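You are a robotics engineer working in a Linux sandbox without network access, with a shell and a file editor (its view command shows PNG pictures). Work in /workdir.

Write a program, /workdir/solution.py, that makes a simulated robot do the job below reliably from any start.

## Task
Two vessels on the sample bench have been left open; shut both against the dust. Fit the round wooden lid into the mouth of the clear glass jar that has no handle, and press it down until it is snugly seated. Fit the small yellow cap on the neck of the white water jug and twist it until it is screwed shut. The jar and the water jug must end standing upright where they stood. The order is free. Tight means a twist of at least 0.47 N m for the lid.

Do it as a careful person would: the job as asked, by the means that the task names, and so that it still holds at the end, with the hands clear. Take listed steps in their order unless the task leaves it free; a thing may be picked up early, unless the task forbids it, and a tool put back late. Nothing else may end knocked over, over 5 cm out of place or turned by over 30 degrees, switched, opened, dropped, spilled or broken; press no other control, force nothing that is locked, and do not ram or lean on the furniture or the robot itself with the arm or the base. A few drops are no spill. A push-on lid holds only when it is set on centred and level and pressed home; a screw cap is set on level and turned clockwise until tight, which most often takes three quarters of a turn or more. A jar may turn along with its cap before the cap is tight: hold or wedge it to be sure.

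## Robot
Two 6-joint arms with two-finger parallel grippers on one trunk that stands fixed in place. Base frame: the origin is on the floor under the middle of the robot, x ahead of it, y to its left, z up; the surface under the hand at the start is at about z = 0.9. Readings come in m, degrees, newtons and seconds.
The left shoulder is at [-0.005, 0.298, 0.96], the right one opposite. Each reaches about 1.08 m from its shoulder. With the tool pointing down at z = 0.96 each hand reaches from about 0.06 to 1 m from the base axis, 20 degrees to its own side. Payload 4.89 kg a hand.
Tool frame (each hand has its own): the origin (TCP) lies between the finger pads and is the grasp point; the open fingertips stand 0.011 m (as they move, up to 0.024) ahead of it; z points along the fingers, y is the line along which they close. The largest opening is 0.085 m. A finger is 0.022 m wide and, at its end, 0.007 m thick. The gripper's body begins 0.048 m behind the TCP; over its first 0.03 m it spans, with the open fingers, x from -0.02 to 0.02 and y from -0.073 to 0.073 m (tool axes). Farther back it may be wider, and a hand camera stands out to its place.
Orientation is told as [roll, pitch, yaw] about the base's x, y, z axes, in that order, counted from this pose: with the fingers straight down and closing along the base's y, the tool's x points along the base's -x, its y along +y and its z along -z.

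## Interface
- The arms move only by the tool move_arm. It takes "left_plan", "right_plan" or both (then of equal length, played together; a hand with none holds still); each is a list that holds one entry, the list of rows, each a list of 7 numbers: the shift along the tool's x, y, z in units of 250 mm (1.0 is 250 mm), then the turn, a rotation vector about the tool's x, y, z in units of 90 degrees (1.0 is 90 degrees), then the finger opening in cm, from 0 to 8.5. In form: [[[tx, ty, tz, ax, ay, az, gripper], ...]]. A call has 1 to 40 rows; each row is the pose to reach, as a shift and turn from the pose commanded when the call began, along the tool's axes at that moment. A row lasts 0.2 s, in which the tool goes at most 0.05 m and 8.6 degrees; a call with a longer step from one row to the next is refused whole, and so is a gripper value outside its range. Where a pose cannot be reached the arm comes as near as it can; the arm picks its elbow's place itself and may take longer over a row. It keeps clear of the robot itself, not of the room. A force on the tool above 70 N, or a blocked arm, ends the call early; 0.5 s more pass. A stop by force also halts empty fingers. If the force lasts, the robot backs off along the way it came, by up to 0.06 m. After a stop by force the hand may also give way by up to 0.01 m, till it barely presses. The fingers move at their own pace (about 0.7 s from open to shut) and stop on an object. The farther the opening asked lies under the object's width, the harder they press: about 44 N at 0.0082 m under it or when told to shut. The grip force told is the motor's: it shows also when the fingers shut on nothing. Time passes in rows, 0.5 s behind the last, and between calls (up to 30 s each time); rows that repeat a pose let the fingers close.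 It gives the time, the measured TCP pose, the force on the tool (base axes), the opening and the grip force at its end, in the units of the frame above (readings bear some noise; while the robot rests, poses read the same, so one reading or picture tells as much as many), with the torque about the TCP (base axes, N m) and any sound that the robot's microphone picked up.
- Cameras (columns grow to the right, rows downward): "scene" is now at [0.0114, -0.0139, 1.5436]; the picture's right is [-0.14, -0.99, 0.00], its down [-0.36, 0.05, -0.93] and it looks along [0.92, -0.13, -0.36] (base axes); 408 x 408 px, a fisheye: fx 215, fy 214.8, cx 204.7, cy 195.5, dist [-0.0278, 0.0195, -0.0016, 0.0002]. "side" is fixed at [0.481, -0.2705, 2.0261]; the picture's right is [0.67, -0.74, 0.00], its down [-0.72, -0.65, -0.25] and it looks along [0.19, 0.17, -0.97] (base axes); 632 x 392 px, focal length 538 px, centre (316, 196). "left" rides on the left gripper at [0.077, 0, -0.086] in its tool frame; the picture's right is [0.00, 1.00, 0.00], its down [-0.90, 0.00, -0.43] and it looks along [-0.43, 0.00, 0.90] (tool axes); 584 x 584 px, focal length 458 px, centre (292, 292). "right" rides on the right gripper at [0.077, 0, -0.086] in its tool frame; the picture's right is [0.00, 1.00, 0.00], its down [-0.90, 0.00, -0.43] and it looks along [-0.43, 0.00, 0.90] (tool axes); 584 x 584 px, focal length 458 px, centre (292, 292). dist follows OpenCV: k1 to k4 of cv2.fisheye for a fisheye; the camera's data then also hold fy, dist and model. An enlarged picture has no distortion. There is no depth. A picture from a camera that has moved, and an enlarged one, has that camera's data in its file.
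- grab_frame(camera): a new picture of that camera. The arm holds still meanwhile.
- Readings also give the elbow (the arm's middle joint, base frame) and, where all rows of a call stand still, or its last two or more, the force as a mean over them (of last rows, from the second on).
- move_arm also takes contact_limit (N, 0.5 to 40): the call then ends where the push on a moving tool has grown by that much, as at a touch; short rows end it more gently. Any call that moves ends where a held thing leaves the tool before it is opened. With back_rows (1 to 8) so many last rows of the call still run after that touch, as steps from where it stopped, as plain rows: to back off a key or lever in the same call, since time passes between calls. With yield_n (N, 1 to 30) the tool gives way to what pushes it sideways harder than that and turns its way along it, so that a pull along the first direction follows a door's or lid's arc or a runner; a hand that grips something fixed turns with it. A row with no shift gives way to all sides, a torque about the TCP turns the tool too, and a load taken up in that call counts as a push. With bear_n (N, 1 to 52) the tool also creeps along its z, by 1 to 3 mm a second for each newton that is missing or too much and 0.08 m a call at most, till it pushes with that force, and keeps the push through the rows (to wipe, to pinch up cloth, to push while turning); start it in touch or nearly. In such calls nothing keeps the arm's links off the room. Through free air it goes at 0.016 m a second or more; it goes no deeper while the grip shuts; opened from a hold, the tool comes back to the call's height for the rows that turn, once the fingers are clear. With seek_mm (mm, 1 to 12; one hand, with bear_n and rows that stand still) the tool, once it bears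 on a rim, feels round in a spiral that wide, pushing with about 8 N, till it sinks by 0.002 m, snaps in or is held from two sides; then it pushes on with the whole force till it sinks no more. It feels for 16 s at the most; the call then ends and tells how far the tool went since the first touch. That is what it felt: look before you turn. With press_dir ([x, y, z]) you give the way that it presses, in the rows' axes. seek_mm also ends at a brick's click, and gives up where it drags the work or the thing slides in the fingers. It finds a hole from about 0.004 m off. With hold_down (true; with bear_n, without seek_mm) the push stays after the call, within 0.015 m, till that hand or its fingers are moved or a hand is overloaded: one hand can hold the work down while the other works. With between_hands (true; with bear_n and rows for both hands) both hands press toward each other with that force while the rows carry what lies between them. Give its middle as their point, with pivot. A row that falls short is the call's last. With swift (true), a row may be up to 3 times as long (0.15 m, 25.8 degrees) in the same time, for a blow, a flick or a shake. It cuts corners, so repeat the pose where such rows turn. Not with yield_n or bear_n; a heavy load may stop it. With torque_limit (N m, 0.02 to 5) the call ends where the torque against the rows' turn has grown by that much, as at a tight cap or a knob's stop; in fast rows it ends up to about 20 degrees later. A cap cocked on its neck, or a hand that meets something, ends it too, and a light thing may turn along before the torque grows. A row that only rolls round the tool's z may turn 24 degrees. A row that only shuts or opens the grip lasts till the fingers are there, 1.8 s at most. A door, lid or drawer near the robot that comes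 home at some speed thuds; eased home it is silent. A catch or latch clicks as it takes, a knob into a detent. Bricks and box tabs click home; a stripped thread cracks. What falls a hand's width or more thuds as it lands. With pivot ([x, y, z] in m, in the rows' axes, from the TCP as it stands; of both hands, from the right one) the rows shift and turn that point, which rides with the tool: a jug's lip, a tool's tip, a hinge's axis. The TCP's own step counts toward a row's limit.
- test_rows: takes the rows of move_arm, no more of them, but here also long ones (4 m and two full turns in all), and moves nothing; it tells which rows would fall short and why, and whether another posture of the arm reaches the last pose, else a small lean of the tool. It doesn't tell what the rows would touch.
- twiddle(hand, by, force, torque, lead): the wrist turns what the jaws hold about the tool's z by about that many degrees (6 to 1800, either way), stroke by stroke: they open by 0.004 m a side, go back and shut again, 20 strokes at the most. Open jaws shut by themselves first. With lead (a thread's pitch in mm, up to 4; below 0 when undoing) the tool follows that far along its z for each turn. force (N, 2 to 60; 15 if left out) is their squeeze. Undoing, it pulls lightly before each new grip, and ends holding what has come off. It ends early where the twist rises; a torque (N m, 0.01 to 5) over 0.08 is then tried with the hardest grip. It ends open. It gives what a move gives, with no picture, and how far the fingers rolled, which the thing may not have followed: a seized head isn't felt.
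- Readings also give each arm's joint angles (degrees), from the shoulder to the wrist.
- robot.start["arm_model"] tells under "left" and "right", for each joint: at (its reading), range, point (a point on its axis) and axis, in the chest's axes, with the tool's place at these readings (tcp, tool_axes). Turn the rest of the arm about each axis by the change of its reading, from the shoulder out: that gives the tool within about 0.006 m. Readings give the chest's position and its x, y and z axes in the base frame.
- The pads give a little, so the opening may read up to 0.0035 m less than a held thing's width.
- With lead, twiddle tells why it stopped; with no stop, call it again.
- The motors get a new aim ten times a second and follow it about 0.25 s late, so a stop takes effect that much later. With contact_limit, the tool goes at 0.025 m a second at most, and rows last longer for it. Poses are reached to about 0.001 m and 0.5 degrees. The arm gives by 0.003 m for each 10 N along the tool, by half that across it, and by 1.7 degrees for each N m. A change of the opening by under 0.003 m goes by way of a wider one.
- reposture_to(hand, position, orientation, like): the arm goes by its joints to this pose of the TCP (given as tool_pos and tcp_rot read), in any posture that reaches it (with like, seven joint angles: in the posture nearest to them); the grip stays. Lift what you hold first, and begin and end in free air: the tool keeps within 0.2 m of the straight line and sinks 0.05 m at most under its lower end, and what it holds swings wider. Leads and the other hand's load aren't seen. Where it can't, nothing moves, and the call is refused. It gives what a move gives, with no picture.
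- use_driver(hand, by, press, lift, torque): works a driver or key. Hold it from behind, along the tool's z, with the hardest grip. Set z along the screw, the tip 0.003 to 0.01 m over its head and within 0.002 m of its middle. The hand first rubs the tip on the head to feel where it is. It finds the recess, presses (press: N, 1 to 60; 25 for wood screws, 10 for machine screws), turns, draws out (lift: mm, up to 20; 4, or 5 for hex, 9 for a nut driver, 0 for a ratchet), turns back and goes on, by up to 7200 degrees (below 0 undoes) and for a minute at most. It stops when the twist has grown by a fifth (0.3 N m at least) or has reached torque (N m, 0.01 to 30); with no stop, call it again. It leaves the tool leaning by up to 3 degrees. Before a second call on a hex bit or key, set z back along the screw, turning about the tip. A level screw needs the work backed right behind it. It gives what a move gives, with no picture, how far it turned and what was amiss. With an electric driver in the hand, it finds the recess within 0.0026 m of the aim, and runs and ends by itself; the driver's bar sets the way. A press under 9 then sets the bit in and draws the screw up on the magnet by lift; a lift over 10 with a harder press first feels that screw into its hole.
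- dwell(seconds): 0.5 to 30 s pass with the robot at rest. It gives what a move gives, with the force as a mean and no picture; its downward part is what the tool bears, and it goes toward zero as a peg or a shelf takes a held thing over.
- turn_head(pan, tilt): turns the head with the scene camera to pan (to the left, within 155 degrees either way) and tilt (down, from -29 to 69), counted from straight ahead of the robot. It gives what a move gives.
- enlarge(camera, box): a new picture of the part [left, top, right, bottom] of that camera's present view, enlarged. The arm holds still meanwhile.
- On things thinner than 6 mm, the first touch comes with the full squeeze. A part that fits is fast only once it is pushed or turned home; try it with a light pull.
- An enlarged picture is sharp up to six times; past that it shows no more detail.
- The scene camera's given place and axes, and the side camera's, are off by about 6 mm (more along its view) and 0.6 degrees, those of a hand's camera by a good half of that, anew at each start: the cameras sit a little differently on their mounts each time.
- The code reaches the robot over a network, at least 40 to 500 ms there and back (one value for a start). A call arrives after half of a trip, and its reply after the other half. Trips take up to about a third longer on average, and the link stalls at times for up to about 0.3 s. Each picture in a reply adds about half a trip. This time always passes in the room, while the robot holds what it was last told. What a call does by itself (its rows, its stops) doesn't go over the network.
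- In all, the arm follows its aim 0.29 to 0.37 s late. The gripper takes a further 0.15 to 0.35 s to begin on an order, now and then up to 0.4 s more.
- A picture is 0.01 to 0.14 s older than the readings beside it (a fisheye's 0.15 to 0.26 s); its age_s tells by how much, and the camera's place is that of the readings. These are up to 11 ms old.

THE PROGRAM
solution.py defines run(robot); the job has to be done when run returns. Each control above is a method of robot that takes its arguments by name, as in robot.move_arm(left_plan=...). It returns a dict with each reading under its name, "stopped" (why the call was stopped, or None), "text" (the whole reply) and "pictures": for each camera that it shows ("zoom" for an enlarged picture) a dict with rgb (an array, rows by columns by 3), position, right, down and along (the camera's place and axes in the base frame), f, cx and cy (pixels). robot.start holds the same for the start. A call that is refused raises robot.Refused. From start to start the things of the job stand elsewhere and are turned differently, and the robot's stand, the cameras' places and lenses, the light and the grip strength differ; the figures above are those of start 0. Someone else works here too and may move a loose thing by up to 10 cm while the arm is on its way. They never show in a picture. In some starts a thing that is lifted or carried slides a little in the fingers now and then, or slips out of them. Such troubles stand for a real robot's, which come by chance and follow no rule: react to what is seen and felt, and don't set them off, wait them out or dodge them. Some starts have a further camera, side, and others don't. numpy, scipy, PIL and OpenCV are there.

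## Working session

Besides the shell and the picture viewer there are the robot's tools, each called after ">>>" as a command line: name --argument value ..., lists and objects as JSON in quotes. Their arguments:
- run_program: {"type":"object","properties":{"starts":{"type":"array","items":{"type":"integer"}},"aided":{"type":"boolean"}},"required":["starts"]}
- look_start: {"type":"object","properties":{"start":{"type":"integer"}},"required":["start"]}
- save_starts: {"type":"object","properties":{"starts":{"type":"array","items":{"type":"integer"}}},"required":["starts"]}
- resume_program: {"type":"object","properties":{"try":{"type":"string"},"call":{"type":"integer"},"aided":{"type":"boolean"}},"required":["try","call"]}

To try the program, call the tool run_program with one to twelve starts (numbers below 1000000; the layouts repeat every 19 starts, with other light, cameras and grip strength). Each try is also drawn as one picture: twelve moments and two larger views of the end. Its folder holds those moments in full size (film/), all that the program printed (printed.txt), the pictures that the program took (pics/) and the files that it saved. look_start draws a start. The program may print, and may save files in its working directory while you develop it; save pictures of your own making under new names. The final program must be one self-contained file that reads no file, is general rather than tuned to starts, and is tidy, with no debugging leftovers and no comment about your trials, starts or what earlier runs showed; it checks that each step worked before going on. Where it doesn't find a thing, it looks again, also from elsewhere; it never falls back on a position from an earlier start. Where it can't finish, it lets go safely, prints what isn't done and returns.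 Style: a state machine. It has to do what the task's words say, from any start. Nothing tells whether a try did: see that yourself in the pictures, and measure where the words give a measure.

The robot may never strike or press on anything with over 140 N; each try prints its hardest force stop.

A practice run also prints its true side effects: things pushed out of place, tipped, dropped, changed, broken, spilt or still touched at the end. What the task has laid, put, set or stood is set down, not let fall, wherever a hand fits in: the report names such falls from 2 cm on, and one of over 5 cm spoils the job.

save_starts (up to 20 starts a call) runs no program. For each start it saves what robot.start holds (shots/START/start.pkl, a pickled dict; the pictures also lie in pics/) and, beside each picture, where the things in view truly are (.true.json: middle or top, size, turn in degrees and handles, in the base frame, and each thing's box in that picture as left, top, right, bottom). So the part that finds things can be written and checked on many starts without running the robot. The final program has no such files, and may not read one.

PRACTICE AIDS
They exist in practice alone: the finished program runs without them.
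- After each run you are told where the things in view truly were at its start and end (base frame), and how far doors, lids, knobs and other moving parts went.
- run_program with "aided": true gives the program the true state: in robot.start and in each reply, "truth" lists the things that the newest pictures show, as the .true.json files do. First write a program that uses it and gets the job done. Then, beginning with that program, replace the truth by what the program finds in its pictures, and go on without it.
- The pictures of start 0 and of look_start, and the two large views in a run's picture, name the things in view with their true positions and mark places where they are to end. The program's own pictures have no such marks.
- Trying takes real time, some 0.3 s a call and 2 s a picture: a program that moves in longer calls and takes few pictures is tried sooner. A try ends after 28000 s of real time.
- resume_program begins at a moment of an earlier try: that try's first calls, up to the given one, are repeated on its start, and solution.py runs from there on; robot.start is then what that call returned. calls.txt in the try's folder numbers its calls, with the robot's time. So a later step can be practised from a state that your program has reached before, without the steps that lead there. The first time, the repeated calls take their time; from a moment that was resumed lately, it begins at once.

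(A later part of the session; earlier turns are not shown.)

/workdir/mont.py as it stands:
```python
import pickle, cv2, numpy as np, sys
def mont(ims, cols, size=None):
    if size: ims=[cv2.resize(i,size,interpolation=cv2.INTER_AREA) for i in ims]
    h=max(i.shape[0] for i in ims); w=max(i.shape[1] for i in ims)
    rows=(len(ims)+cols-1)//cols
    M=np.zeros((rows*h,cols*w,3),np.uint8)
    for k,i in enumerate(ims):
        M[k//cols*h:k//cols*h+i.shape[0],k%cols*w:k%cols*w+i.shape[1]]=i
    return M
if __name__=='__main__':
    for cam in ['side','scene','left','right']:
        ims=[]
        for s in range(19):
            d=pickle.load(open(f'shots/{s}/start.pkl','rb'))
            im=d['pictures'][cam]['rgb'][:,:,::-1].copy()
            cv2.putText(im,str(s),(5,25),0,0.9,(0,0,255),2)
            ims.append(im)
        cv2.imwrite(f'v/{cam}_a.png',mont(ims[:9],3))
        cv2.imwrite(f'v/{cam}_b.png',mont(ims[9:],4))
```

```bash
cd /workdir; python3 -c "
import pickle,numpy as np
np.set_printoptions(precision=4,suppress=True)
from scipy.spatial.transform import Rotation as Rot
for s in (38,39):
  for d in sorted(pickle.load(open(f'runs/014_start{s}/data.pkl','rb')),key=lambda d:d['cam']):
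    if d['pos'] is None: continue
    p=d['pic']
    R=Rot.from_euler('xyz',d['rot'],degrees=True).as_matrix()@np.diag([-1,1,-1.])
    print(d['tag'],d['cam'],R.T@(np.array(p['position'])-d['pos']),R.T@p['along'],R.T@p['right'],'| cmd',d['cmd'][1].T@(p['position']-d['cmd'][0]),d['cmd'][1].T@p['along'],(d['pos']-d['cmd'][0])*1000)
"
```

```text
0 left [ 0.078  -0.0003 -0.0861] [-0.4299  0.0011  0.9029] [ 0.0009  1.     -0.0007] | cmd [ 0.078  -0.0003 -0.0861] [-0.4299  0.0011  0.9029] [0. 0. 0.]
1 left [ 0.078  -0.0003 -0.0859] [-0.4315  0.0018  0.9021] [ 0.0018  1.     -0.0011] | cmd [ 0.0779 -0.0008 -0.0856] [-0.4315 -0.0007  0.9021] [ 0.1 -0.8 -0.3]
2 left [ 0.0767 -0.0014 -0.0855] [-0.4307  0.001   0.9024] [ 0.0014  1.     -0.0004] | cmd [ 0.0785 -0.0019 -0.0851] [-0.4292  0.001   0.9032] [-0.9  1.7 -0.5]
3 left [ 0.0773  0.0007 -0.0854] [-0.4319  0.0008  0.9019] [ 0.0003  1.     -0.0009] | cmd [ 0.076   0.0008 -0.0867] [-0.4303  0.0007  0.9027] [0.8 1.3 0.7]
0 right [ 0.0765  0.0007 -0.0861] [-0.4302  0.0004  0.9028] [ 0.0002  1.     -0.0004] | cmd [ 0.0765  0.0007 -0.0861] [-0.4302  0.0004  0.9028] [0. 0. 0.]
1 right [ 0.0764  0.0005 -0.086 ] [-0.4312  0.0004  0.9022] [ 0.0003  1.     -0.0004] | cmd [ 0.0771  0.0028 -0.085 ] [-0.4281 -0.0027  0.9037] [-0.7  2.  -1.5]
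2 right [ 0.0758 -0.     -0.0864] [-0.4312 -0.0003  0.9022] [-0.0002  1.      0.0002] | cmd [ 0.0758 -0.0001 -0.0866] [-0.4313  0.0036  0.9022] [-0.2  0.1  0.2]
3 right [ 0.0771  0.0005 -0.0861] [-0.4303  0.0008  0.9027] [ 0.0006  1.     -0.0006] | cmd [ 0.0779 -0.0006 -0.0865] [-0.4287  0.0049  0.9034] [-0.9  0.4  0.5]
0 left [ 0.076  -0.0002 -0.0858] [-0.429  -0.0003  0.9033] [-0.0006  1.      0.    ] | cmd [ 0.076  -0.0002 -0.0858] [-0.429  -0.0003  0.9033] [0. 0. 0.]
1 left [ 0.0762  0.0002 -0.0861] [-0.4282  0.0006  0.9037] [-0.      1.     -0.0005] | cmd [ 0.0771  0.0009 -0.0862] [-0.4282 -0.001   0.9037] [-0.9  0.5 -0.1]
2 left [ 0.077   0.0009 -0.0857] [-0.4309 -0.0017  0.9024] [-0.0009  0.9999  0.0015] | cmd [ 0.0755  0.0008 -0.0861] [-0.4293  0.003   0.9032] [ 0.8 -1.2  0.3]
3 left [ 0.0762 -0.0007 -0.0859] [-0.4294  0.001   0.9031] [-0.0002  1.     -0.0012] | cmd [ 0.0756 -0.001  -0.0849] [-0.4279 -0.0007  0.9039] [ 0.4 -0.3 -1.2]
0 right [ 0.0767 -0.0001 -0.0864] [-0.4289 -0.0007  0.9034] [-0.0009  1.      0.0004] | cmd [ 0.0767 -0.0001 -0.0864] [-0.4289 -0.0007  0.9034] [0. 0. 0.]
1 right [ 0.0772 -0.0002 -0.0861] [-0.4301 -0.0005  0.9028] [-0.001   1.     -0.0001] | cmd [ 0.0762 -0.0001 -0.0858] [-0.4269 -0.0025  0.9042] [ 0.8  0.  -0.4]
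2 right [ 0.0772  0.0003 -0.0864] [-0.4291  0.0007  0.9033] [-0.0009  1.0001 -0.0011] | cmd [ 0.0766 -0.0012 -0.0863] [-0.4291 -0.0002  0.9033] [ 1.6  0.2 -0.1]
3 right [ 0.0767 -0.0004 -0.0863] [-0.43   -0.001   0.9029] [-0.0008  1.      0.0008] | cmd [ 0.0768 -0.0002 -0.0866] [-0.4284 -0.001   0.9036] [0.  0.3 0.2]
```

```bash
cd /workdir && cat > dev/data.py <<'E'
import pickle,glob,cv2,numpy as np
from scipy.spatial.transform import Rotation as Rot
def load(run):
    D=pickle.load(open(run+'/data.pkl','rb')); T={}
    for d in D:
        d['pic']['rgb']=cv2.imdecode(d['pic'].pop('jpg'),1)
        if d['rot'] is not None: d['R']=Rot.from_euler('xyz',d['rot'],degrees=True).as_matrix()@np.diag([-1,1,-1.])
        for t in d['truth']:
            n=t['name']
            if n=='lid' and t['size'][0]<0.06: n='cap'
            T[n]=t
    return [d for d in D if d['cam'] in ('left','right')],T
RUNS=sorted(glob.glob('/workdir/runs/01[45]_start*'),key=lambda r:int(r.split('start')[1]))
E
cat > dev/c1.py <<'E'
from data import *
import sys
from mont import mont
# colour statistics of things against the bench
def proj(p,P):
    q=(np.asarray(P)-p['position'])@np.array([p['right'],p['down'],p['along']]).T
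    return q[...,:2]/q[...,2:]*p['f']+[p['cx']-.5,p['cy']-.5]
rows={}
for run in RUNS:
    D,T=load(run)
    for d in D:
        p=d['pic']; l=np.log(cv2.GaussianBlur(p['rgb'].astype(np.float32),(0,0),1.5)+4)
        f=np.dstack([l[...,0]-l[...,2],l[...,0]-l[...,1],l.mean(2)])
        m=(f[...,0]>0.2)&(f[...,0]<0.8)&(f[...,2]>4)
        ref=np.median(f[m],0); rows.setdefault('ref',[]).append(ref)
        for n,z in (('lid',0.925),('cap',0.922),('deionised water jug',1.0),('sample jar',0.95),('rubber stamp',0.96)):
            if n not in T: continue
            u=proj(p,T[n]['centre'][:2]+[z]).round().astype(int)
            if 5<u[0]<578 and 5<u[1]<350: rows.setdefault(n,[]).append(f[u[1],u[0]]-ref)
np.set_printoptions(precision=2,suppress=True)
for n,v in rows.items():
    print(n,len(v)); print(np.percentile(v,[0,3,25,50,75,97,100],axis=0).T)
E
cd dev && cp ../mont.py . && python3 c1.py
```

```text
ref 152
[[0.23 0.23 0.29 0.35 0.39 0.45 0.49]
 [0.05 0.05 0.1  0.12 0.15 0.17 0.18]
 [4.74 4.81 4.95 5.02 5.07 5.23 5.33]]
cap 84
[[-0.18 -0.08  0.33  0.71  1.25  1.39  1.49]
 [-0.15 -0.13 -0.05  0.03  0.09  0.11  0.13]
 [-0.58 -0.25 -0.15  0.01  0.2   0.4   0.45]]
lid 71
[[ 0.19  0.2   0.27  0.33  0.37  0.41  0.44]
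 [ 0.03  0.04  0.06  0.07  0.08  0.1   0.11]
 [-0.75 -0.52 -0.21  0.01  0.05  0.11  0.17]]
sample jar 72
[[-0.32 -0.12 -0.02 -0.    0.01  0.06  0.06]
 [-0.12 -0.04 -0.01 -0.01  0.    0.02  0.03]
 [-0.24 -0.14 -0.01  0.04  0.11  0.23  0.34]]
rubber stamp 19
[[ 0.12  0.12  0.19  0.28  0.36  0.42  0.43]
 [ 0.09  0.09  0.11  0.14  0.16  0.18  0.19]
 [-0.31 -0.31 -0.25 -0.13 -0.01  0.07  0.07]]
deionised water jug 30
[[-0.35 -0.33 -0.32 -0.29 -0.25 -0.13 -0.11]
 [-0.13 -0.13 -0.12 -0.11 -0.1  -0.06 -0.04]
 [-1.06 -0.89 -0.26  0.18  0.31  0.51  0.51]]
```

```bash
mkdir -p /workdir/src && cd /workdir/src && cat > p0.py <<'E'
"""Shut the glass jar with its wooden lid, and the water jug with its screw cap.

Lengths are in metres, angles in degrees, forces in newtons, all in the base frame.
"""
import itertools

import cv2
import numpy as np
from scipy import ndimage
from scipy.optimize import least_squares
from scipy.spatial.transform import Rotation

BENCH = 0.9
HANDS = ("left", "right")
UP = np.array([0.0, 0.0, 1.0])
FULL_OPENING = 0.085

JAR_RADIUS, JAR_TOP = 0.05, BENCH + 0.164
LID_RADIUS, LID_HEIGHT = 0.05, 0.025
NECK_RADIUS, NECK_TOP = 0.0215, BENCH + 0.198
CAP_RADIUS, CAP_HEIGHT = 0.024, 0.022


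def heading(angle):
    return np.array([np.cos(np.radians(angle)), np.sin(np.radians(angle)), 0.0])


def at(place, z):
    return np.array([place[0], place[1], z])


def orientation(yaw, lean):
    """Tool axes with the fingers leaning towards the heading yaw and the camera on the low side."""
    return Rotation.from_euler("yz", [-lean, yaw], degrees=True).as_matrix() @ np.diag([-1.0, 1.0, -1.0])


def fingertip(opening):
    """How far the fingertips stand ahead of the TCP."""
    return np.sqrt(0.05715**2 - (opening / 2 - 0.005) ** 2) - 0.0321


def box(xs, ys, zs):
    return np.array(list(itertools.product(xs, ys, zs)))

E
cat > p1.py <<'E'

# ---------------------------------------------------------------- pictures

class View:
    """A hand camera's picture, as colours relative to the bench's wood."""

    def __init__(self, hand, picture, opening):
        self.hand = hand
        self.focal = picture["f"]
        self.middle = np.array([picture["cx"], picture["cy"]]) - 0.5
        self.told_place = np.array(picture["position"], float)
        self.told_axes = Rotation.from_matrix([picture[k] for k in ("right", "down", "along")]).as_matrix()
        self.correct(np.zeros(6))
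        log = np.log(cv2.GaussianBlur(picture["rgb"].astype(np.float32), (0, 0), 0.8) + 6)
        self.light = log.mean(axis=2)
        self.warm = log[..., 0] - log[..., 2]
        self.red = log[..., 0] - log[..., 1]
        self.open = self.beside_fingers(opening)
        woody = (self.warm > 0.18) & (self.warm < 0.62) & (self.light > 4.2) & (self.open > 0)
        for channel in (self.light, self.warm, self.red):
            channel -= np.median(channel[woody]) if woody.any() else 0.0

    def corrected(self, error):
        """The camera's place and axes, given its mount's error (a shift and a turn in its own axes)."""
        return (self.told_place + error[:3] @ self.told_axes,
                Rotation.from_rotvec(error[3:]).as_matrix() @ self.told_axes)

    def correct(self, error):
        self.place, self.axes = self.corrected(error)

    def beside_fingers(self, opening):
        """1 where the hand does not hide the view."""
        mask = np.ones(self.light.shape, np.uint8)
        tip, half = fingertip(opening), opening / 2
        parts = [box((-0.025, 0.039), (-0.04, 0.04), (-0.07, -0.052))]
        for side in (-1, 1):
            parts.append(box((-0.012, 0.012), side * np.array([half - 0.001, half + 0.009]), (tip - 0.04, tip + 0.001)))
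            parts.append(np.vstack([box((-0.015, 0.015), side * np.array([half - 0.001, half + 0.012]), (tip - 0.025,)),
                                    box((-0.02, 0.02), side * np.array([half - 0.003, half + 0.022]), (tip - 0.046,)),
                                    box((-0.02, 0.02), side * np.array([0.005, 0.07]), (-0.07,))]))
        for corners in parts:
            seen = (corners - [0.077, 0, -0.086]) @ np.array([[0, 1, 0], [-0.903, 0, -0.43], [-0.43, 0, 0.903]]).T
            pixels = seen[:, :2] / seen[:, 2:] * self.focal + self.middle
            cv2.fillConvexPoly(mask, cv2.convexHull(pixels.astype(np.int32)), 0)
        return cv2.erode(mask, np.ones((21, 21), np.uint8)).astype(np.float32)

    def project(self, points):
        seen = (points - self.place) @ self.axes.T
        return seen[..., :2] / np.maximum(seen[..., 2:], 1e-3) * self.focal + self.middle

    def on_level(self, pixels, z, error=None):
        """Where the pixels' rays meet the height z."""
        place, axes = (self.place, self.axes) if error is None else self.corrected(error)
        rays = np.column_stack([(pixels - self.middle) / self.focal, np.ones(len(pixels))]) @ axes
        return place + rays * (z - place[2]) / np.minimum(rays[:, 2:], -1e-3)

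    def wood(self):
        """1 where the bare bench shows, also through glass."""
        warm, red = (cv2.GaussianBlur(c, (0, 0), 1.5) for c in (self.warm, self.red))
        mask = (warm > -0.15) & (warm < 0.17) & (abs(red - 0.3 * warm) < 0.05) & (self.light > -1.1)
        mask = cv2.morphologyEx(mask.astype(np.uint8), cv2.MORPH_OPEN, np.ones((5, 5), np.uint8))
        return mask * self.open


def sample(image, pixels):
    """The image's values at the pixels, 0 outside of it."""
    flat = np.clip(pixels, -1e4, 1e4).astype(np.float32).reshape(-1, 2)
    rows = np.resize(flat, (len(flat) // 1024 + 1, 1024, 2))
    return cv2.remap(image, rows, None, cv2.INTER_LINEAR).ravel()[:len(flat)].reshape(pixels.shape[:-1])


def bench_grid(step):
    """Points on the bench within the arms' reach."""
    xs, ys = np.meshgrid(np.arange(0.26, 1.06, step), np.arange(-0.66, 0.6, step), indexing="ij")
    return np.dstack([xs, ys, np.full(xs.shape, BENCH)])


def grain_matches(views):
    """Pixels of two views that show the same speck of the bench's grain."""
    step, half, slack = 0.001, 14, 14
    grid = bench_grid(step)
    maps = []
    for view in views:
        pixels = view.project(grid)
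        light = sample(view.light, pixels)
        usable = (sample(view.wood(), pixels) > 0.5) & (np.linalg.norm(grid - view.place, axis=2) < 0.68)
        usable = cv2.blur(usable.astype(np.float32), (2 * half + 9,) * 2) > 0.97
        usable[:half + slack], usable[-half - slack:] = False, False
        usable[:, :half + slack], usable[:, -half - slack:] = False, False
        maps.append((cv2.GaussianBlur(light, (0, 0), 1.0) - cv2.GaussianBlur(light, (0, 0), 5.0), usable))
    matches = []
    for i, j in itertools.combinations(range(len(views)), 2):
        (first, usable_first), (second, usable_second) = maps[i], maps[j]
        specks = cv2.goodFeaturesToTrack(first, 70, 0.01, 18, mask=np.uint8(usable_first & usable_second), blockSize=9)
        found = []
        for col, row in () if specks is None else specks[:, 0].astype(int):
            patch = first[row - half:row + half + 1, col - half:col + half + 1]
            wide = half + slack
            likeness = cv2.matchTemplate(second[row - wide:row + wide + 1, col - wide:col + wide + 1],
                                         patch, cv2.TM_CCOEFF_NORMED)
            r, c = np.unravel_index(likeness.argmax(), likeness.shape)
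            if likeness[r, c] > 0.7 and 0 < min(r, c) and max(r, c) < 2 * slack:
                shift = [r + vertex(*likeness[r - 1:r + 2, c]) - slack, c + vertex(*likeness[r, c - 1:c + 2]) - slack, 0]
                found.append((grid[row, col], grid[row, col] + step * np.array(shift)))
        if found:
            found = np.array(found)
            matches.append((views[i], views[i].project(found[:, 0]), views[j], views[j].project(found[:, 1])))
    return matches


def vertex(before, peak, after):
    """The offset of a sampled peak from its middle sample."""
    return 0.5 * (before - after) / np.minimum(before - 2 * peak + after, -1e-9)


def mount_errors(views):
    """Each hand camera's mounting error, such that all views agree on the bench's grain."""
    matches = grain_matches(views)
    spread = np.tile([0.003] * 3 + [0.006] * 3, 2)

    def misfit(scaled):
        errors = dict(zip(HANDS, (scaled * spread).reshape(2, 6)))
        gaps = [(a.on_level(in_a, BENCH, errors[a.hand]) - b.on_level(in_b, BENCH, errors[b.hand]))[:, :2].ravel()
                for a, in_a, b, in_b in matches]
        return np.concatenate([gap / 0.001 for gap in gaps] + [scaled])

    scaled = np.zeros(12)
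    for loss in ("soft_l1", "cauchy"):
        scaled = least_squares(misfit, scaled, loss=loss).x
    return dict(zip(HANDS, (scaled * spread).reshape(2, 6)))

E
cd ../dev && cat > vis.py <<'E'
import glob
exec(''.join(open(f).read() for f in sorted(glob.glob('/workdir/src/p[012].py'))))
from data import load,RUNS
from mont import mont
import time,sys
np.set_printoptions(precision=2,suppress=True,linewidth=160)
def mk(d,src='pic'):
    p=dict(d['pic'])
    if src!='pic':
        pos,R=(d['pos'],d['R']) if src=='tool' else d['cmd']
        p['position']=pos+R@[0.077,0,-0.086]; p['right']=R@[0,1,0]; p['down']=R@[-0.9028,0,-0.43]; p['along']=R@[-0.43,0,0.9028]
    v=View(d['cam'],p,d['w']); v.rgb=p['rgb']; v.tag=d['cam'][0]+d['tag']; return v
E
cat > c2.py <<'E'
from vis import *
for run in RUNS[:5]:
  D,T=load(run)
  for src in ('pic','tool','cmd'):
    V=[mk(d,src) for d in D]; t=time.time()
    E=mount_errors(V); t=time.time()-t
    for v in V: v.correct(E[v.hand])
    M=grain_matches(V)
    g=[(a.on_level(p,BENCH)-b.on_level(q,BENCH))[:,:2]*1000 for a,p,b,q in M]
    med=np.array([np.median(x,0) for x in g if len(x)>8]); al=np.vstack(g)
    print(run[-7:],src,len(al),'med %.2f'%np.median(np.linalg.norm(al,axis=1)),'pair rms %.2f'%np.sqrt((med**2).sum(1).mean()),[np.r_[e[:3]*1000,np.degrees(e[3:])] for e in E.values()],'%.1fs'%t)
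ims=[]
for v in V:
    im=v.rgb[:,:,::-1].copy(); im[v.wood()>0]//=2; im[v.open==0,2]=160; ims.append(im)
cv2.imwrite('../v/a.png',mont(ims,4,(400,400)))
E
python3 c2.py
```

```text
start38 pic 1193 med 0.57 pair rms 0.54 [array([-2.95, -1.61, -2.51,  0.33, -0.24, -0.06]), array([ 2.63,  1.35,  8.57, -0.02, -0.12, -0.09])] 1.5s
start38 tool 1181 med 0.54 pair rms 0.48 [array([-2.22, -0.79, -2.44,  0.31, -0.15, -0.23]), array([ 1.93,  2.66,  8.49, -0.06, -0.18, -0.19])] 1.4s
start38 cmd 1193 med 1.43 pair rms 1.44 [array([ 0.91, -2.73, -0.32,  0.44,  0.3 , -0.01]), array([7.97, 0.27, 5.11, 0.18, 0.44, 0.09])] 1.4s
start39 pic 1487 med 0.45 pair rms 0.44 [array([-4.06,  0.18, -4.61,  0.09,  0.05,  0.13]), array([ 2.42, -2.93, -6.8 ,  0.42, -0.28, -0.33])] 1.4s
start39 tool 1486 med 0.43 pair rms 0.37 [array([-5.51,  0.43, -3.76,  0.1 , -0.11,  0.19]), array([ 2.92, -2.78, -6.13,  0.43, -0.25, -0.33])] 1.4s
start39 cmd 1485 med 0.80 pair rms 0.77 [array([-4.94, -0.48, -7.72,  0.08, -0.17,  0.22]), array([ 0.9 , -2.28, -8.63,  0.31, -0.32, -0.12])] 1.4s
start40 pic 1229 med 0.48 pair rms 0.39 [array([ 1.61,  0.24,  4.48,  0.13,  0.01, -0.55]), array([-0.18,  0.9 ,  3.03,  0.26, -0.15, -0.25])] 1.4s
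start40 tool 1238 med 0.67 pair rms 0.58 [array([ 2.54,  0.2 ,  4.97,  0.16,  0.15, -0.33]), array([-0.51,  1.63,  2.92,  0.24, -0.2 , -0.05])] 1.4s
start40 cmd 1211 med 1.32 pair rms 1.43 [array([-8.23,  2.65, -0.67, -0.12, -1.16, -0.16]), array([-1.51,  2.24,  1.9 ,  0.3 , -0.32,  0.13])] 1.4s
start41 pic 926 med 0.71 pair rms 0.60 [array([ 1.67, -2.07, -1.85,  0.01,  0.11, -0.32]), array([ 0.22,  1.99,  3.21, -0.47, -0.3 , -0.62])] 1.4s
start41 tool 913 med 0.47 pair rms 0.38 [array([-0.08, -1.12, -2.07, -0.06, -0.11, -0.16]), array([ 2.43,  1.58,  3.78, -0.42, -0.06, -0.51])] 1.4s
start41 cmd 895 med 1.10 pair rms 1.13 [array([ 1.51, -2.16, -3.25,  0.06,  0.01, -0.23]), array([ 0.64,  1.48,  2.96, -0.41, -0.21, -0.63])] 1.5s
start42 pic 1626 med 0.41 pair rms 0.39 [array([ 4.02,  1.53,  6.74, -0.42, -0.03, -0.26]), array([ 0.87,  1.86,  2.68,  0.01, -0.18, -0.1 ])] 1.7s
start42 tool 1628 med 0.53 pair rms 0.57 [array([ 4.59,  2.71,  6.99, -0.51, -0.  , -0.13]), array([-0.05,  2.32,  2.24, -0.01, -0.28, -0.05])] 1.8s
start42 cmd 1636 med 0.88 pair rms 1.59 [array([ 3.39,  0.3 ,  7.98, -0.37, -0.08, -0.  ]), array([-0.62,  2.75,  4.54, -0.08, -0.35,  0.03])] 1.8s
```

View /workdir/v/a.png

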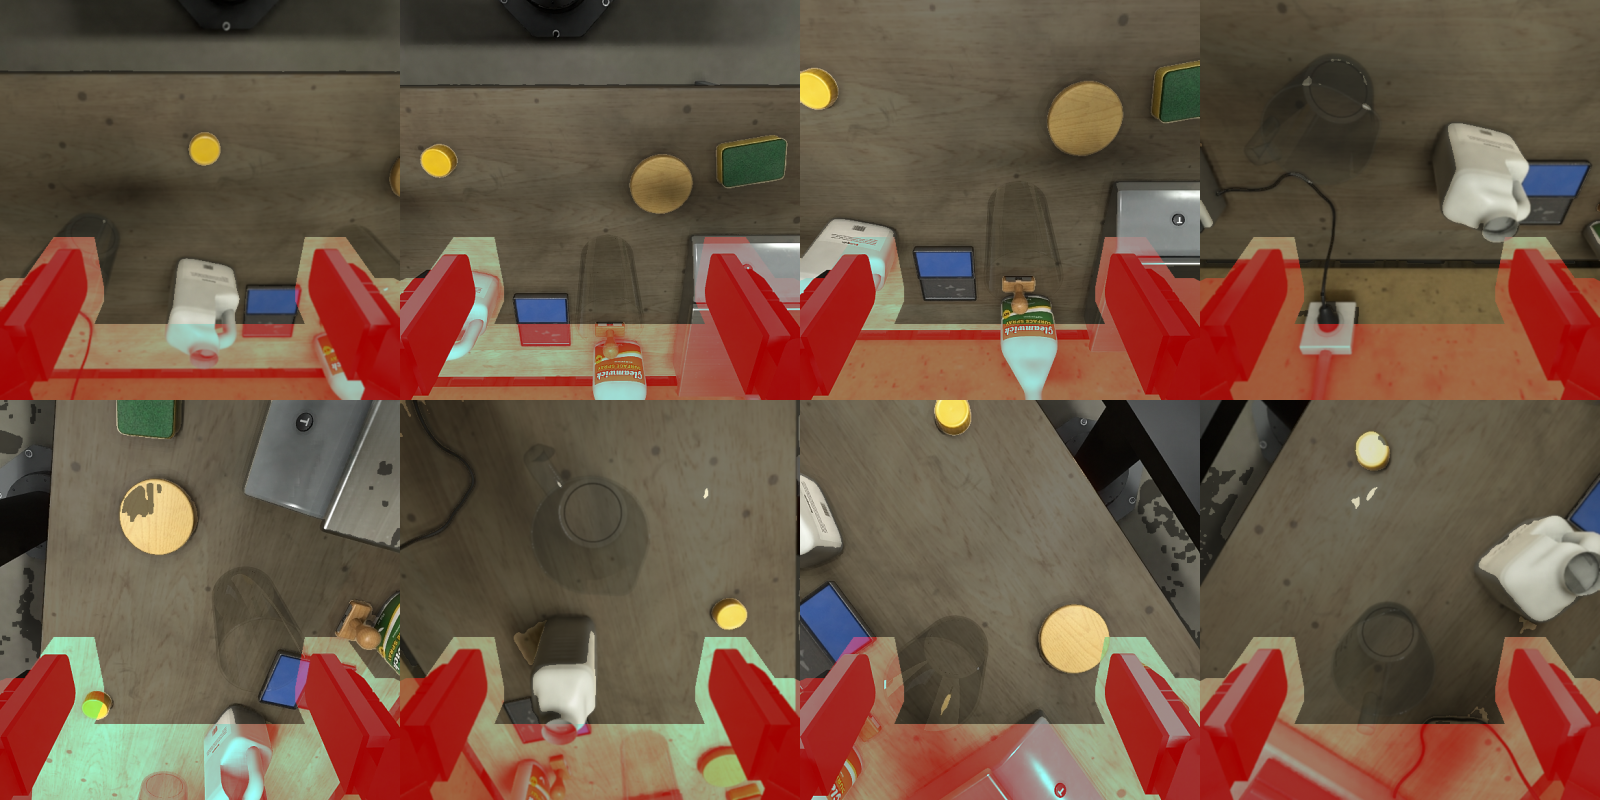

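```bash
cd /workdir/src && sed -i 's/parts = \[box((-0.025, 0.039), (-0.04, 0.04), (-0.07, -0.052))\]/parts = [box((-0.02, 0.02), (-0.04, 0.04), (-0.06, -0.048))]/' p1.py && python3 - <<'E'
s=open('p1.py').read()
s=s.replace('''    def wood(self):
''','''    def shade(self):
        """Rises where a thing's glass lies over the bench."""
        return -self.light

    def lid_colour(self):
        return np.clip(self.warm / 0.3, 0, 1) * (self.warm < 0.75) * (abs(self.red - 0.2 * self.warm) < 0.07)

    def yellow(self):
        return np.clip((self.warm - 3 * self.red - 0.1) / 0.4, 0, 1) * (self.red > -0.25) * (self.light > -1.3)

    def white(self):
        return np.clip(-self.warm / 0.2, 0, 1) * (self.warm > -0.55) * (self.red > -0.25) * (self.light > -1.3)

    def wood(self):
''')
open('p1.py','w').write(s)
E
cat > p2.py <<'E'

# ---------------------------------------------------------------- finding things

class Round:
    """An upright round thing: its radius at the foot and at the top, and the colour that sets it off."""

    def __init__(self, radii, heights, colour, contrast):
        self.radii, self.heights, self.colour, self.contrast = radii, heights, colour, contrast

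    def outline(self, view, places, count):
        """Points of the silhouette at each place, the level directions out of it, and which of them count."""
        (r0, r1), (z0, z1) = self.radii, self.heights
        towards = view.place[:2] - places
        facing = np.arctan2(towards[:, 1], towards[:, 0])[:, None]
        widened = r0 + (r1 - r0) * (view.place[2] - z0) / (z1 - z0)
        grazing = np.arccos(np.minimum(widened / (np.linalg.norm(towards, axis=1) + 1e-9), 1))[:, None]
        around = np.linspace(-np.pi, np.pi, count, endpoint=False)[None]
        rises = np.linspace(0.05, 0.95, int(count * (z1 - z0) / (2 * np.pi * r1)))[None]
        ones = np.ones_like(grazing)
        angle = facing + np.hstack([around * ones, grazing + 0 * rises, -grazing + 0 * rises])
        rise = np.hstack([abs(around) >= grazing, rises * ones, rises * ones])
        counts = np.hstack([around * ones < 9, (grazing > 0.3) & (rises > 0), (grazing > 0.3) & (rises > 0)])
        outward = np.dstack([np.cos(angle), np.sin(angle), 0 * angle])
        points = outward * (r0 + (r1 - r0) * rise)[..., None]
        points[..., :2] += places[:, None]
        points[..., 2] = z0 + (z1 - z0) * rise
        return points, outward, counts

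    def evidence(self, views, places, margin):
        """For each place, how plainly the views show this thing's silhouette there (1 at best)."""
        total, weight = np.zeros(len(places)), np.zeros(len(places))
        for view in views:
            points, outward, counts = self.outline(view, places, 24)
            colour = cv2.GaussianBlur(self.colour(view).astype(np.float32), (0, 0), 1.2)
            inner, outer = view.project(points - margin * outward), view.project(points + margin * outward)
            counts = counts & (sample(view.open, inner) * sample(view.open, outer) > 0.9)
            step = np.clip((sample(colour, inner) - sample(colour, outer)) / self.contrast, -1, 1)
            total += (step * counts).mean(axis=1)
            weight += counts.mean(axis=1)
        return total / (weight + 0.1 * len(views))

    def search(self, views, near=None, reach=0.0):
        """The likeliest place, on the whole bench or within reach of near, and its evidence."""
        places = bench_grid(0.005)[..., :2].reshape(-1, 2)
        if near is not None:
            places = places[np.linalg.norm(places - near[:2], axis=1) <= reach]
        best = places[np.argsort(-self.evidence(views, places, 0.004))[:25]]
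        places = (best[:, None] + 0.0015 * box(*[range(-2, 3)] * 2, (0,))[:, :2]).reshape(-1, 2)
        evidence = self.evidence(views, places, 0.0025)
        return places[evidence.argmax()], evidence.max()

    def refine(self, views, place):
        """The place at which the silhouette lies best on the edges in the views."""
        place = np.array(place[:2], float)
        colours = [self.colour(view).astype(np.float32) for view in views]
        for span in (0.004, 0.0025):
            offsets = np.linspace(-span, span, 21)
            rows, shifts = [], []
            for view, colour in zip(views, colours):
                points, outward, counts = (a[0] for a in self.outline(view, place[None], 120))
                pixels = view.project(points[:, None] + offsets[:, None] * outward[:, None])
                fall = -np.gradient(ndimage.uniform_filter1d(sample(colour, pixels), 3, axis=0), axis=1)
                peak = fall[:, 1:-1].argmax(axis=1) + 1
                index = np.arange(len(peak))
                before, most, after = (fall[index, peak + k] for k in (-1, 0, 1))
                good = (counts & (sample(view.open, pixels).min(axis=1) > 0.9) & (most >= np.maximum(before, after))
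                        & (most > 0.05 * self.contrast))
                shifts.append((offsets[peak] + vertex(before, most, after) * span / 10)[good])
                rows.append(np.column_stack([outward[:, :2], np.ones(len(peak))])[good])
            rows, shifts = np.vstack(rows), np.concatenate(shifts)
            fit = least_squares(lambda p: np.append(rows @ p - shifts * 1000, p * [0.3, 0.3, 1]), np.zeros(3),
                                loss="cauchy", f_scale=0.6)
            place += fit.x[:2] / 1000
        return place


JAR = Round((JAR_RADIUS,) * 2, (BENCH, JAR_TOP), View.shade, 0.08)
MEASURING_JUG = Round((0.045, 0.058), (BENCH, BENCH + 0.145), View.shade, 0.08)
LID = Round((LID_RADIUS,) * 2, (BENCH + 0.009, BENCH + LID_HEIGHT), View.lid_colour, 0.6)
CAP = Round((CAP_RADIUS,) * 2, (BENCH, BENCH + CAP_HEIGHT), View.yellow, 0.6)

E
cd ../dev && cat > cache.py <<'E'
from vis import *
import pickle
out={}
for run in RUNS:
    D,T=load(run); V=[mk(d) for d in D]; out[run]=mount_errors(V)
pickle.dump(out,open('cal.pkl','wb'))
E
python3 cache.py; cat >> vis.py <<'E'
import pickle
def cal(run):
    D,T=load(run); V=[mk(d) for d in D]; E=pickle.load(open('/workdir/dev/cal.pkl','rb'))[run]
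    for v in V: v.correct(E[v.hand])
    return V,T
E
cat > c3.py <<'E'
from vis import *
for run in RUNS:
    V,T=cal(run); s=run[-2:]; t=time.time()
    for n,m in (('sample jar',JAR),('measuring jug',MEASURING_JUG),('lid',LID),('cap',CAP)):
        p,e=m.search(V); q=m.refine(V,p); c=np.array(T[n]['centre'][:2])
        P=bench_grid(0.005)[...,:2].reshape(-1,2); ev=m.evidence(V,P,0.004); far=np.linalg.norm(P-c,axis=1)>0.03
        s+=' | %.2f(%.2f/%.2f) %s'%(e,ev[~far].max(),ev[far].max(),np.round((q-c)*1000,1))
    print(s,'%.0fs'%(time.time()-t))
E
python3 c3.py
```

```text
38 | 0.73(0.74/0.49) [-0.5  0.4] | 0.61(0.63/0.54) [-6.6 17.9] | 0.80(0.85/0.11) [-1.3  0.3] | 0.74(0.83/0.29) [0.1 0.9] 16s
39 | 0.70(0.71/0.48) [-0.2 -0.1] | 0.56(0.58/0.49) [-7.  16.5] | 0.78(0.81/0.13) [0.4 0.4] | 0.72(0.79/0.20) [-0.8 -0.2] 16s
40 | 0.75(0.76/0.45) [0.6 0.1] | 0.75(0.69/0.55) [-7.4 18. ] | 0.82(0.84/0.13) [1.3 0. ] | 0.79(0.85/0.23) [0.1 0.2] 16s
41 | 0.65(0.66/0.46) [0.7 0.2] | 0.63(0.61/0.44) [-6.3 15.5] | 0.79(0.82/0.12) [0.9 0.2] | 0.56(0.59/0.22) [-0.1 -1.3] 16s
42 | 0.72(0.71/0.51) [ 0.9 -0.2] | 0.65(0.69/0.49) [-7.3 16.9] | 0.80(0.81/0.17) [0.9 0.3] | 0.61(0.69/0.21) [-0.3  0.4] 16s
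43 | 0.74(0.77/0.42) [0.2 0.1] | 0.73(0.69/0.46) [-8.3 17.5] | 0.79(0.83/0.13) [ 0.1 -0.5] | 0.76(0.84/0.21) [-0.6  0.9] 15s
44 | 0.72(0.73/0.50) [ 0.5 -0.6] | 0.57(0.61/0.55) [-6.2 15.3] | 0.77(0.79/0.18) [ 1.2 -0.4] | 0.66(0.74/0.19) [ 0.1 -1.4] 15s
45 | 0.77(0.78/0.59) [ 0.2 -0.8] | 0.68(0.71/0.62) [-7.3 15.9] | 0.78(0.80/0.14) [ 0.4 -1.4] | 0.57(0.73/0.15) [-0.  -0.7] 15s
46 | 0.76(0.77/0.49) [0.5 0. ] | 0.69(0.71/0.55) [-5. 15.] | 0.80(0.82/0.15) [ 0.9 -0.2] | 0.64(0.79/0.28) [0.4 0.6] 16s
47 | 0.62(0.57/0.60) [0.6 0.2] | 0.61(0.64/0.41) [-6.5 17.1] | 0.79(0.81/0.14) [1.1 0.5] | 0.70(0.79/0.20) [ 0.5 -0.1] 17s
48 | 0.62(0.62/0.42) [0.5 2. ] | 0.59(0.66/0.43) [-6.7 18. ] | 0.78(0.79/0.13) [1.1 2.5] | 0.73(0.81/0.18) [0.1 1.1] 16s
49 | 0.69(0.70/0.45) [-0.3 -0.8] | 0.65(0.68/0.45) [-7.  15.2] | 0.77(0.79/0.14) [-1.  -0.3] | 0.69(0.80/0.19) [ 0.3 -0.6] 16s
50 | 0.78(0.76/0.56) [ 0.6 -0.7] | 0.66(0.70/0.54) [-5.9 16.6] | 0.77(0.79/0.16) [-0.1 -0.5] | 0.60(0.71/0.12) [ 1.3 -0.2] 16s
51 | 0.68(0.69/0.52) [-0.1  0.9] | 0.58(0.62/0.46) [-1.  11.2] | 0.77(0.81/0.14) [-0.9  1.1] | 0.67(0.76/0.21) [ 0.3 -0.2] 15s
52 | 0.72(0.67/0.49) [0.5 0.1] | 0.49(0.53/0.51) [-1.4 18.6] | 0.78(0.81/0.15) [ 0.1 -0.3] | 0.56(0.70/0.21) [1.1 0.6] 15s
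53 | 0.74(0.74/0.48) [1.  0.3] | 0.60(0.65/0.50) [-5.3 16.7] | 0.77(0.80/0.13) [1.7 0.6] | 0.68(0.78/0.26) [ 0.8 -0.3] 16s
54 | 0.75(0.74/0.59) [1.  0.4] | 0.62(0.65/0.53) [-6.5 18.4] | 0.79(0.81/0.17) [1.7 0.7] | 0.70(0.80/0.22) [0.7 0.7] 16s
55 | 0.71(0.74/0.45) [0.2 0.4] | 0.60(0.65/0.50) [-6.8 17.5] | 0.78(0.79/0.14) [0.9 0.5] | 0.54(0.64/0.16) [-0.6  0.7] 16s
56 | 0.74(0.73/0.42) [-0.1 -0.6] | 0.61(0.60/0.54) [-6.9 16.1] | 0.77(0.80/0.20) [-0.9  0.2] | 0.55(0.67/0.15) [ 0.8 -0.1] 16s
```

```bash
cd /workdir/dev && cat > c4.py <<'E'
from vis import *
S=[cal(r) for r in RUNS[:12:2]]
def best(m,V,c):
    P=c+0.001*box(range(-4,5),range(-4,5),(0,))[:,:2]
    return m.evidence(V,P,0.002).max()
for n,rs0,rs1,hs,off in (('measuring jug',(0.04,0.043,0.046,0.049),(0.054,0.057,0.06,0.063),(0.145,),(-0.0065,0.0175)),('sample jar',(0.047,0.0485,0.05,0.0515),(0.047,0.0485,0.05,0.0515),(0.164,),(0,0))):
  for h in hs:
    print(n,h)
    print(np.array([[np.mean([best(Round((r0,r1),(BENCH,BENCH+h),View.shade,0.08),V,np.array(T[n]['centre'][:2])+off) for V,T in S]) for r1 in rs1] for r0 in rs0]))
# neck close-ups
ims=[]
for r in RUNS:
    V,T=cal(r); c=at(T['deionised water jug']['centre'],NECK_TOP)
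    C=[v for v in V if sample(v.open,v.project(c[None]))[0]>0.9]
    C.sort(key=lambda v:np.linalg.norm(v.place-c))
    print(r[-2:],[v.tag for v in C],end='; ')
    for v in C[:2]:
        u=v.project(c); k=0.045*v.focal/((c-v.place)@v.axes[2]); s=100/k
        im=cv2.warpAffine(v.rgb[:,:,::-1],np.array([[s,0,100-s*u[0]],[0,s,100-s*u[1]]]),(200,200),flags=cv2.INTER_CUBIC)
        for a in range(0,360,30):
            q=(v.project(c+NECK_RADIUS*heading(a))-u)*s+100; cv2.circle(im,tuple(q.round().astype(int)),1,(0,0,255),-1)
        ims.append(im)
cv2.imwrite('../v/a.png',mont(ims,8))
E
python3 c4.py
```

```text
measuring jug 0.145
[[0.36 0.43 0.48 0.43]
 [0.41 0.53 0.58 0.51]
 [0.47 0.6  0.63 0.54]
 [0.5  0.68 0.68 0.54]]
sample jar 0.164
[[0.67 0.69 0.69 0.67]
 [0.71 0.71 0.71 0.69]
 [0.71 0.7  0.7  0.67]
 [0.66 0.66 0.65 0.61]]
38 []; 39 ['r1']; 40 ['r1']; 41 ['r1', 'r3', 'r0']; 42 ['r3', 'r1', 'r2', 'r0']; 43 ['r2', 'r1']; 44 ['r1']; 45 ['r1', 'r3', 'r2', 'r0']; 46 ['r1']; 47 ['r3', 'r1', 'r2', 'r0']; 48 ['r3', 'r1', 'r2', 'r0']; 49 ['r1']; 50 ['r2', 'r3', 'r1', 'r0']; 51 ['r3', 'r2', 'r0']; 52 ['r1']; 53 ['r1']; 54 ['r1']; 55 ['r1']; 56 ['r2', 'r1']; 
```

View /workdir/v/a.png

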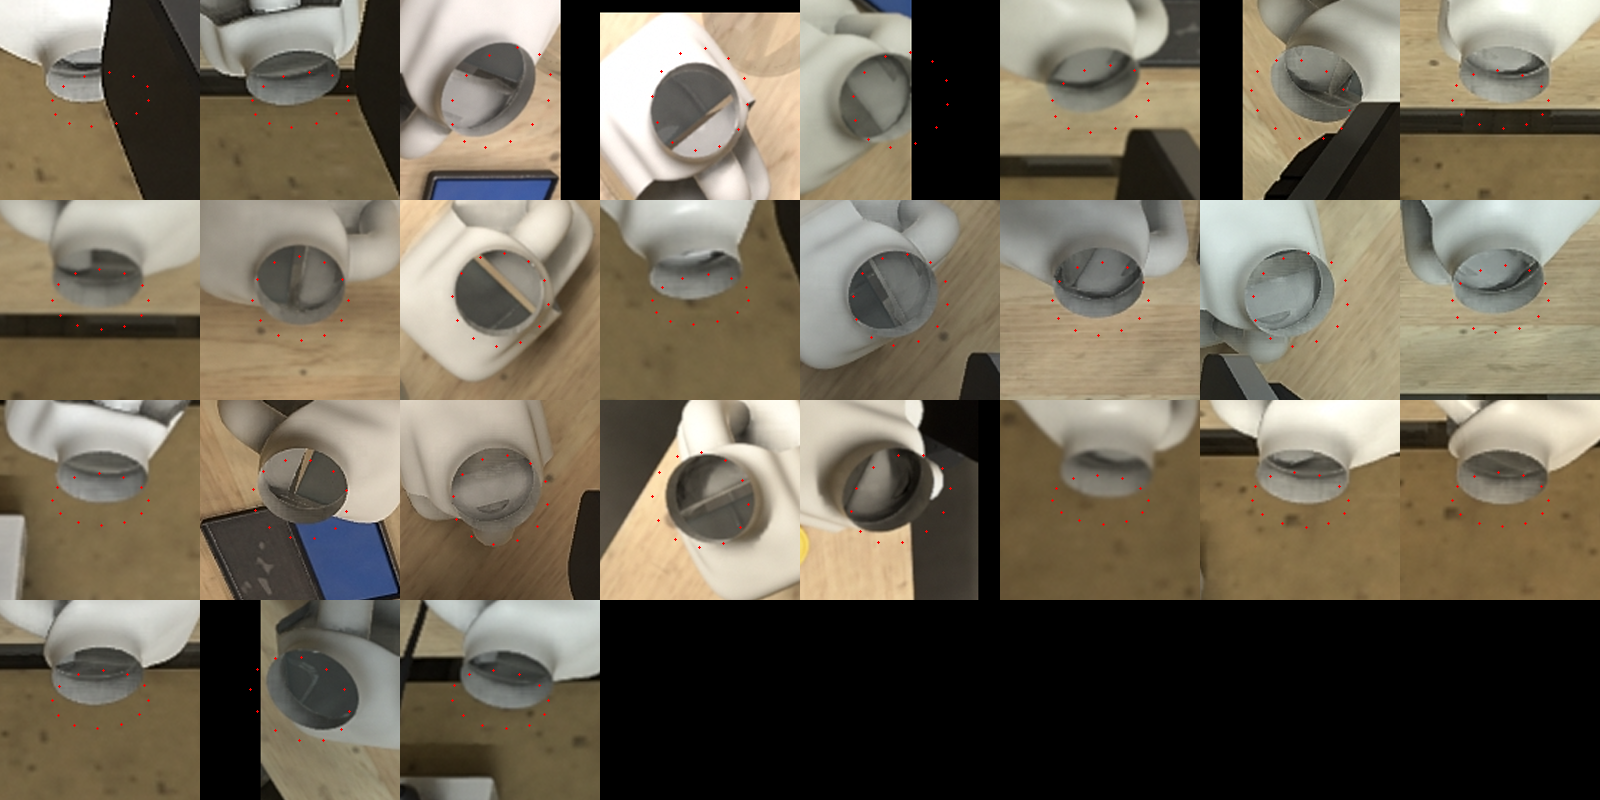

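```bash
cd /workdir/dev && cat > c5.py <<'E'
from vis import *
from scipy.optimize import minimize
L=[]
for r in RUNS:
    V,T=cal(r); t=T['deionised water jug']; c=at(t['centre'],1.085)
    for v in V:
        if sample(v.open,v.project(c[None]))[0]>0.9: L.append((v,c,t['yaw']))
a=np.linspace(0,360,72,endpoint=False); O=heading(0)*0+np.array([heading(x) for x in a])
def sc(z,r,ox=0,oy=0,m=0.001):
    s=[]
    for v,c,yaw in L:
        p=at(c,z)+ox*heading(yaw)+oy*heading(yaw+90)
        i,o=v.project(p+(r-m)*O),v.project(p+(r+m)*O)
        d=sum(abs(sample(ch,i)-sample(ch,o)) for ch in (v.light,v.warm))
        s.append(np.minimum(d,0.3).mean())
    return np.mean(s)
zs=np.arange(1.078,1.092,0.002); rs=np.arange(0.018,0.0225,0.0005)
print(rs*1000)
for z in zs: print('%.3f'%z,np.array([sc(z,r) for r in rs])*10)
r=minimize(lambda p:-sc(*(p/1000)),[1085,20,0,0],method='Nelder-Mead',options=dict(initial_simplex=np.array([1085,20,0,0])+np.vstack([np.zeros(4),np.eye(4)])))
print(r.x,r.fun)
E
python3 c5.py; ls ../runs/00[789]*/pics/*right.png ../runs/01[012]*/pics/*right.png | awk 'NR%6==0' | tr '\n' ' '
```

```text
[18.  18.5 19.  19.5 20.  20.5 21.  21.5 22. ]
1.078 [1.16 1.18 1.18 1.17 1.14 1.13 1.13 1.16 1.19]
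1.080 [1.17 1.21 1.22 1.19 1.13 1.1  1.11 1.15 1.2 ]
1.082 [1.18 1.24 1.28 1.31 1.33 1.33 1.33 1.34 1.36]
1.084 [1.04 1.21 1.42 1.61 1.76 1.85 1.87 1.81 1.71]
1.086 [0.95 1.17 1.47 1.82 2.14 2.34 2.4  2.26 1.93]
1.088 [1.28 1.42 1.57 1.72 1.86 1.93 1.93 1.8  1.6 ]
1.090 [1.37 1.42 1.43 1.4  1.35 1.31 1.27 1.22 1.19]
1.092 [1.2  1.21 1.17 1.12 1.05 1.01 0.98 0.98 0.98]
[1086.06   20.93   -0.13   -0.04] -0.2406429946422577
../runs/007_start2/pics/079_right.png ../runs/007_start2/pics/114_right.png ../runs/008_start9/pics/018_right.png ../runs/008_start9/pics/035_right.png ../runs/008_start9/pics/049_right.png ../runs/009_start2/pics/023_right.png ../runs/009_start2/pics/057_right.png ../runs/009_start2/pics/071_right.png ../runs/009_start2/pics/085_right.png ../runs/010_start2/pics/100_right.png ../runs/010_start2/pics/114_right.png ../runs/010_start2/pics/127_right.png ../runs/011_start2/pics/102_right.png ../runs/011_start2/pics/115_right.png ../runs/011_start2/pics/129_right.png ../runs/012_start2/pics/104_right.png ../runs/012_start2/pics/118_right.png ../runs/012_start2/pics/134_right.png ../runs/012_start2/pics/163_right.png ../runs/012_start2/pics/176_right.png ../runs/012_start2/pics/206_right.png ../runs/012_start2/pics/219_right.png ../runs/012_start2/pics/249_right.png ../runs/012_start2/pics/261_right.png 
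```

```bash
cd /workdir/dev && cat > c6.py <<'E'
from vis import *
# where do the fingertips appear, in the tool frame, after calibration?
ims=[];out={'raw':[], 'cal':[]}
for r in RUNS:
    D,T=load(r); V,T=cal(r)
    for h in HANDS:
        I=[k for k,v in enumerate(V) if v.hand==h]
        im=np.median([V[k].rgb.astype(np.float32).mean(2) for k in I],0)
        im=np.max([V[k].rgb.astype(np.float32).mean(2) for k in I],0)
        for name in ('raw','cal'):
            v=V[I[0]]; d=D[I[0]]
            pl,ax=(v.told_place,v.told_axes) if name=='raw' else (v.place,v.axes)
            # mean mount
            Ms=[(D[k]['R'].T@((V[k].told_place if name=='raw' else V[k].place)-D[k]['pos']),(V[k].told_axes if name=='raw' else V[k].axes)@D[k]['R']) for k in I]
            c=np.mean([m[0] for m in Ms],0); A=np.mean([m[1] for m in Ms],0)
            def pr(P):
                s=(P-c)@A.T; return s[...,:2]/s[...,2:]*v.focal+v.middle
            res=[]
            for side in (-1,1):
                o=np.linspace(-0.009,0.009,181)
                P=np.array([[[x,side*(0.04275+t),0.0108] for t in o] for x in (-0.004,0,0.004)])
                g=ndimage.gaussian_filter1d(np.minimum(sample(im,pr(P)).mean(0),130),2,order=1); res.append(o[g.argmin()])
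                P=np.array([[[0.011+t,side*(0.04275+y),0.0108] for t in o] for y in (0.003,0.004,0.005)])
                g=ndimage.gaussian_filter1d(np.minimum(sample(im,pr(P)).mean(0),130),2,order=1); res.append(o[g.argmax()])
            res=np.array(res)*1000
            out[name].append([(res[2]-res[0])/2,(res[2]+res[0])/2,(res[1]+res[3])/2,res[1]-res[3]])
        if len(ims)<4: ims.append(cv2.resize(np.dstack([im[330:480].astype(np.uint8)]*3),None,fx=1.3,fy=1.3))
for k,v in out.items(): print(k,'lateral, half-width, x, diff: mean',np.mean(v,0),'std',np.std(v,0),'max',np.abs(v-np.mean(v,0)).max(0))
cv2.imwrite('../v/a.png',mont(ims,2))
E
python3 c6.py
```

```text
raw lateral, half-width, x, diff: mean [-0.26  0.5  -4.02 -0.57] std [2.31 1.7  2.39 3.14] max [4.71 4.3  5.17 8.03]
cal lateral, half-width, x, diff: mean [ 0.01 -0.14 -2.61  0.24] std [0.75 0.39 0.94 1.19] max [1.54 1.01 2.84 4.56]
```

View /workdir/v/a.png

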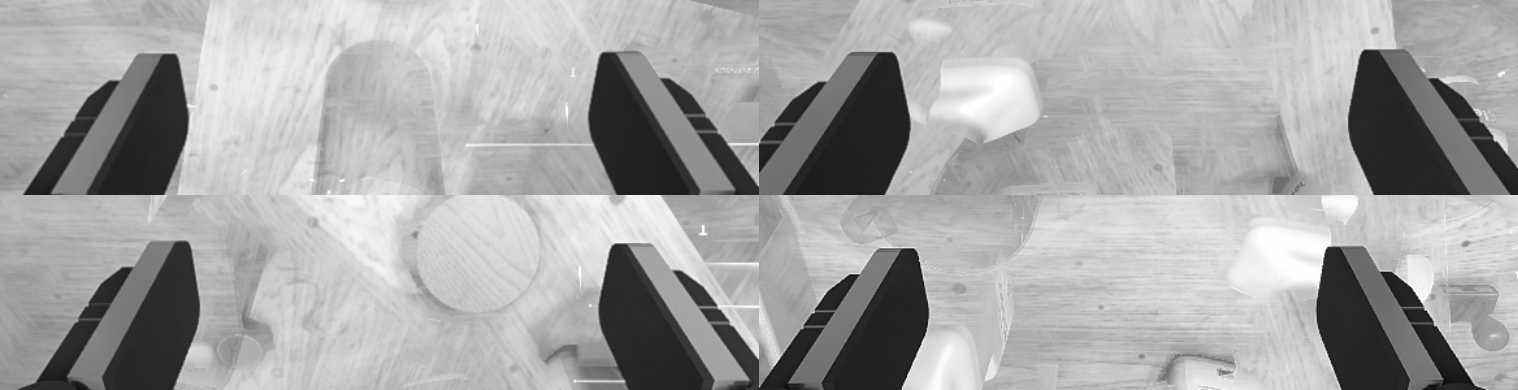

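```bash
cd /workdir/dev && python3 - <<'E'
s=open('vis.py').read()
s=s.replace("""    v=View(""","""        if src=='avg':
            pos,R=d['pos'],d['R']; q=d['pic']
            p['position']=(pos+R@[0.077,0,-0.086]+q['position'])/2; p['right']=(R@[0,1,0]+q['right'])/2; p['down']=(R@[-0.9028,0,-0.43]+q['down'])/2; p['along']=(R@[-0.43,0,0.9028]+q['along'])/2
    v=View(""")
open('vis.py','w').write(s)
E
cat > c2.py <<'E'
from vis import *
R={}
for run in RUNS:
  D,T=load(run)
  for src in ('pic','tool','avg'):
    V=[mk(d,src) for d in D]
    E=mount_errors(V)
    for v in V: v.correct(E[v.hand])
    M=grain_matches(V)
    g=[(a.on_level(p,BENCH)-b.on_level(q,BENCH))[:,:2]*1000 for a,p,b,q in M]
    med=np.array([np.median(x,0) for x in g if len(x)>8])
    c=np.array(T['sample jar']['centre'][:2]); k=np.array(T['lid']['centre'][:2]); 
    R.setdefault(src,[]).append([np.sqrt((med**2).sum(1).mean()),*(JAR.refine(V,c)-c)*1000,*(LID.refine(V,k)-k)*1000])
for k,v in R.items(): print(k,np.mean(v,0),np.std(v,0))
E
python3 c2.py
```

```text
pic [0.4  0.36 0.07 0.44 0.19] [0.08 0.43 0.63 0.9  0.77]
tool [ 0.44  0.13  0.01 -0.04  0.09] [0.15 0.15 0.28 0.28 0.24]
avg [0.29 0.25 0.05 0.2  0.15] [0.07 0.24 0.37 0.42 0.4 ]
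```

```bash
cd /workdir/dev && sed -i "s/def mk(d,src='pic')/def mk(d,src='tool')/" vis.py && python3 cache.py && python3 c6.py
```

```text
raw lateral, half-width, x, diff: mean [-0.24  0.48 -3.65 -0.55] std [2.25 1.67 2.36 3.14] max [4.59 3.58 5.55 7.35]
cal lateral, half-width, x, diff: mean [-0.02 -0.16 -2.7   0.34] std [0.52 0.23 0.74 1.22] max [1.28 0.66 1.8  3.84]
```

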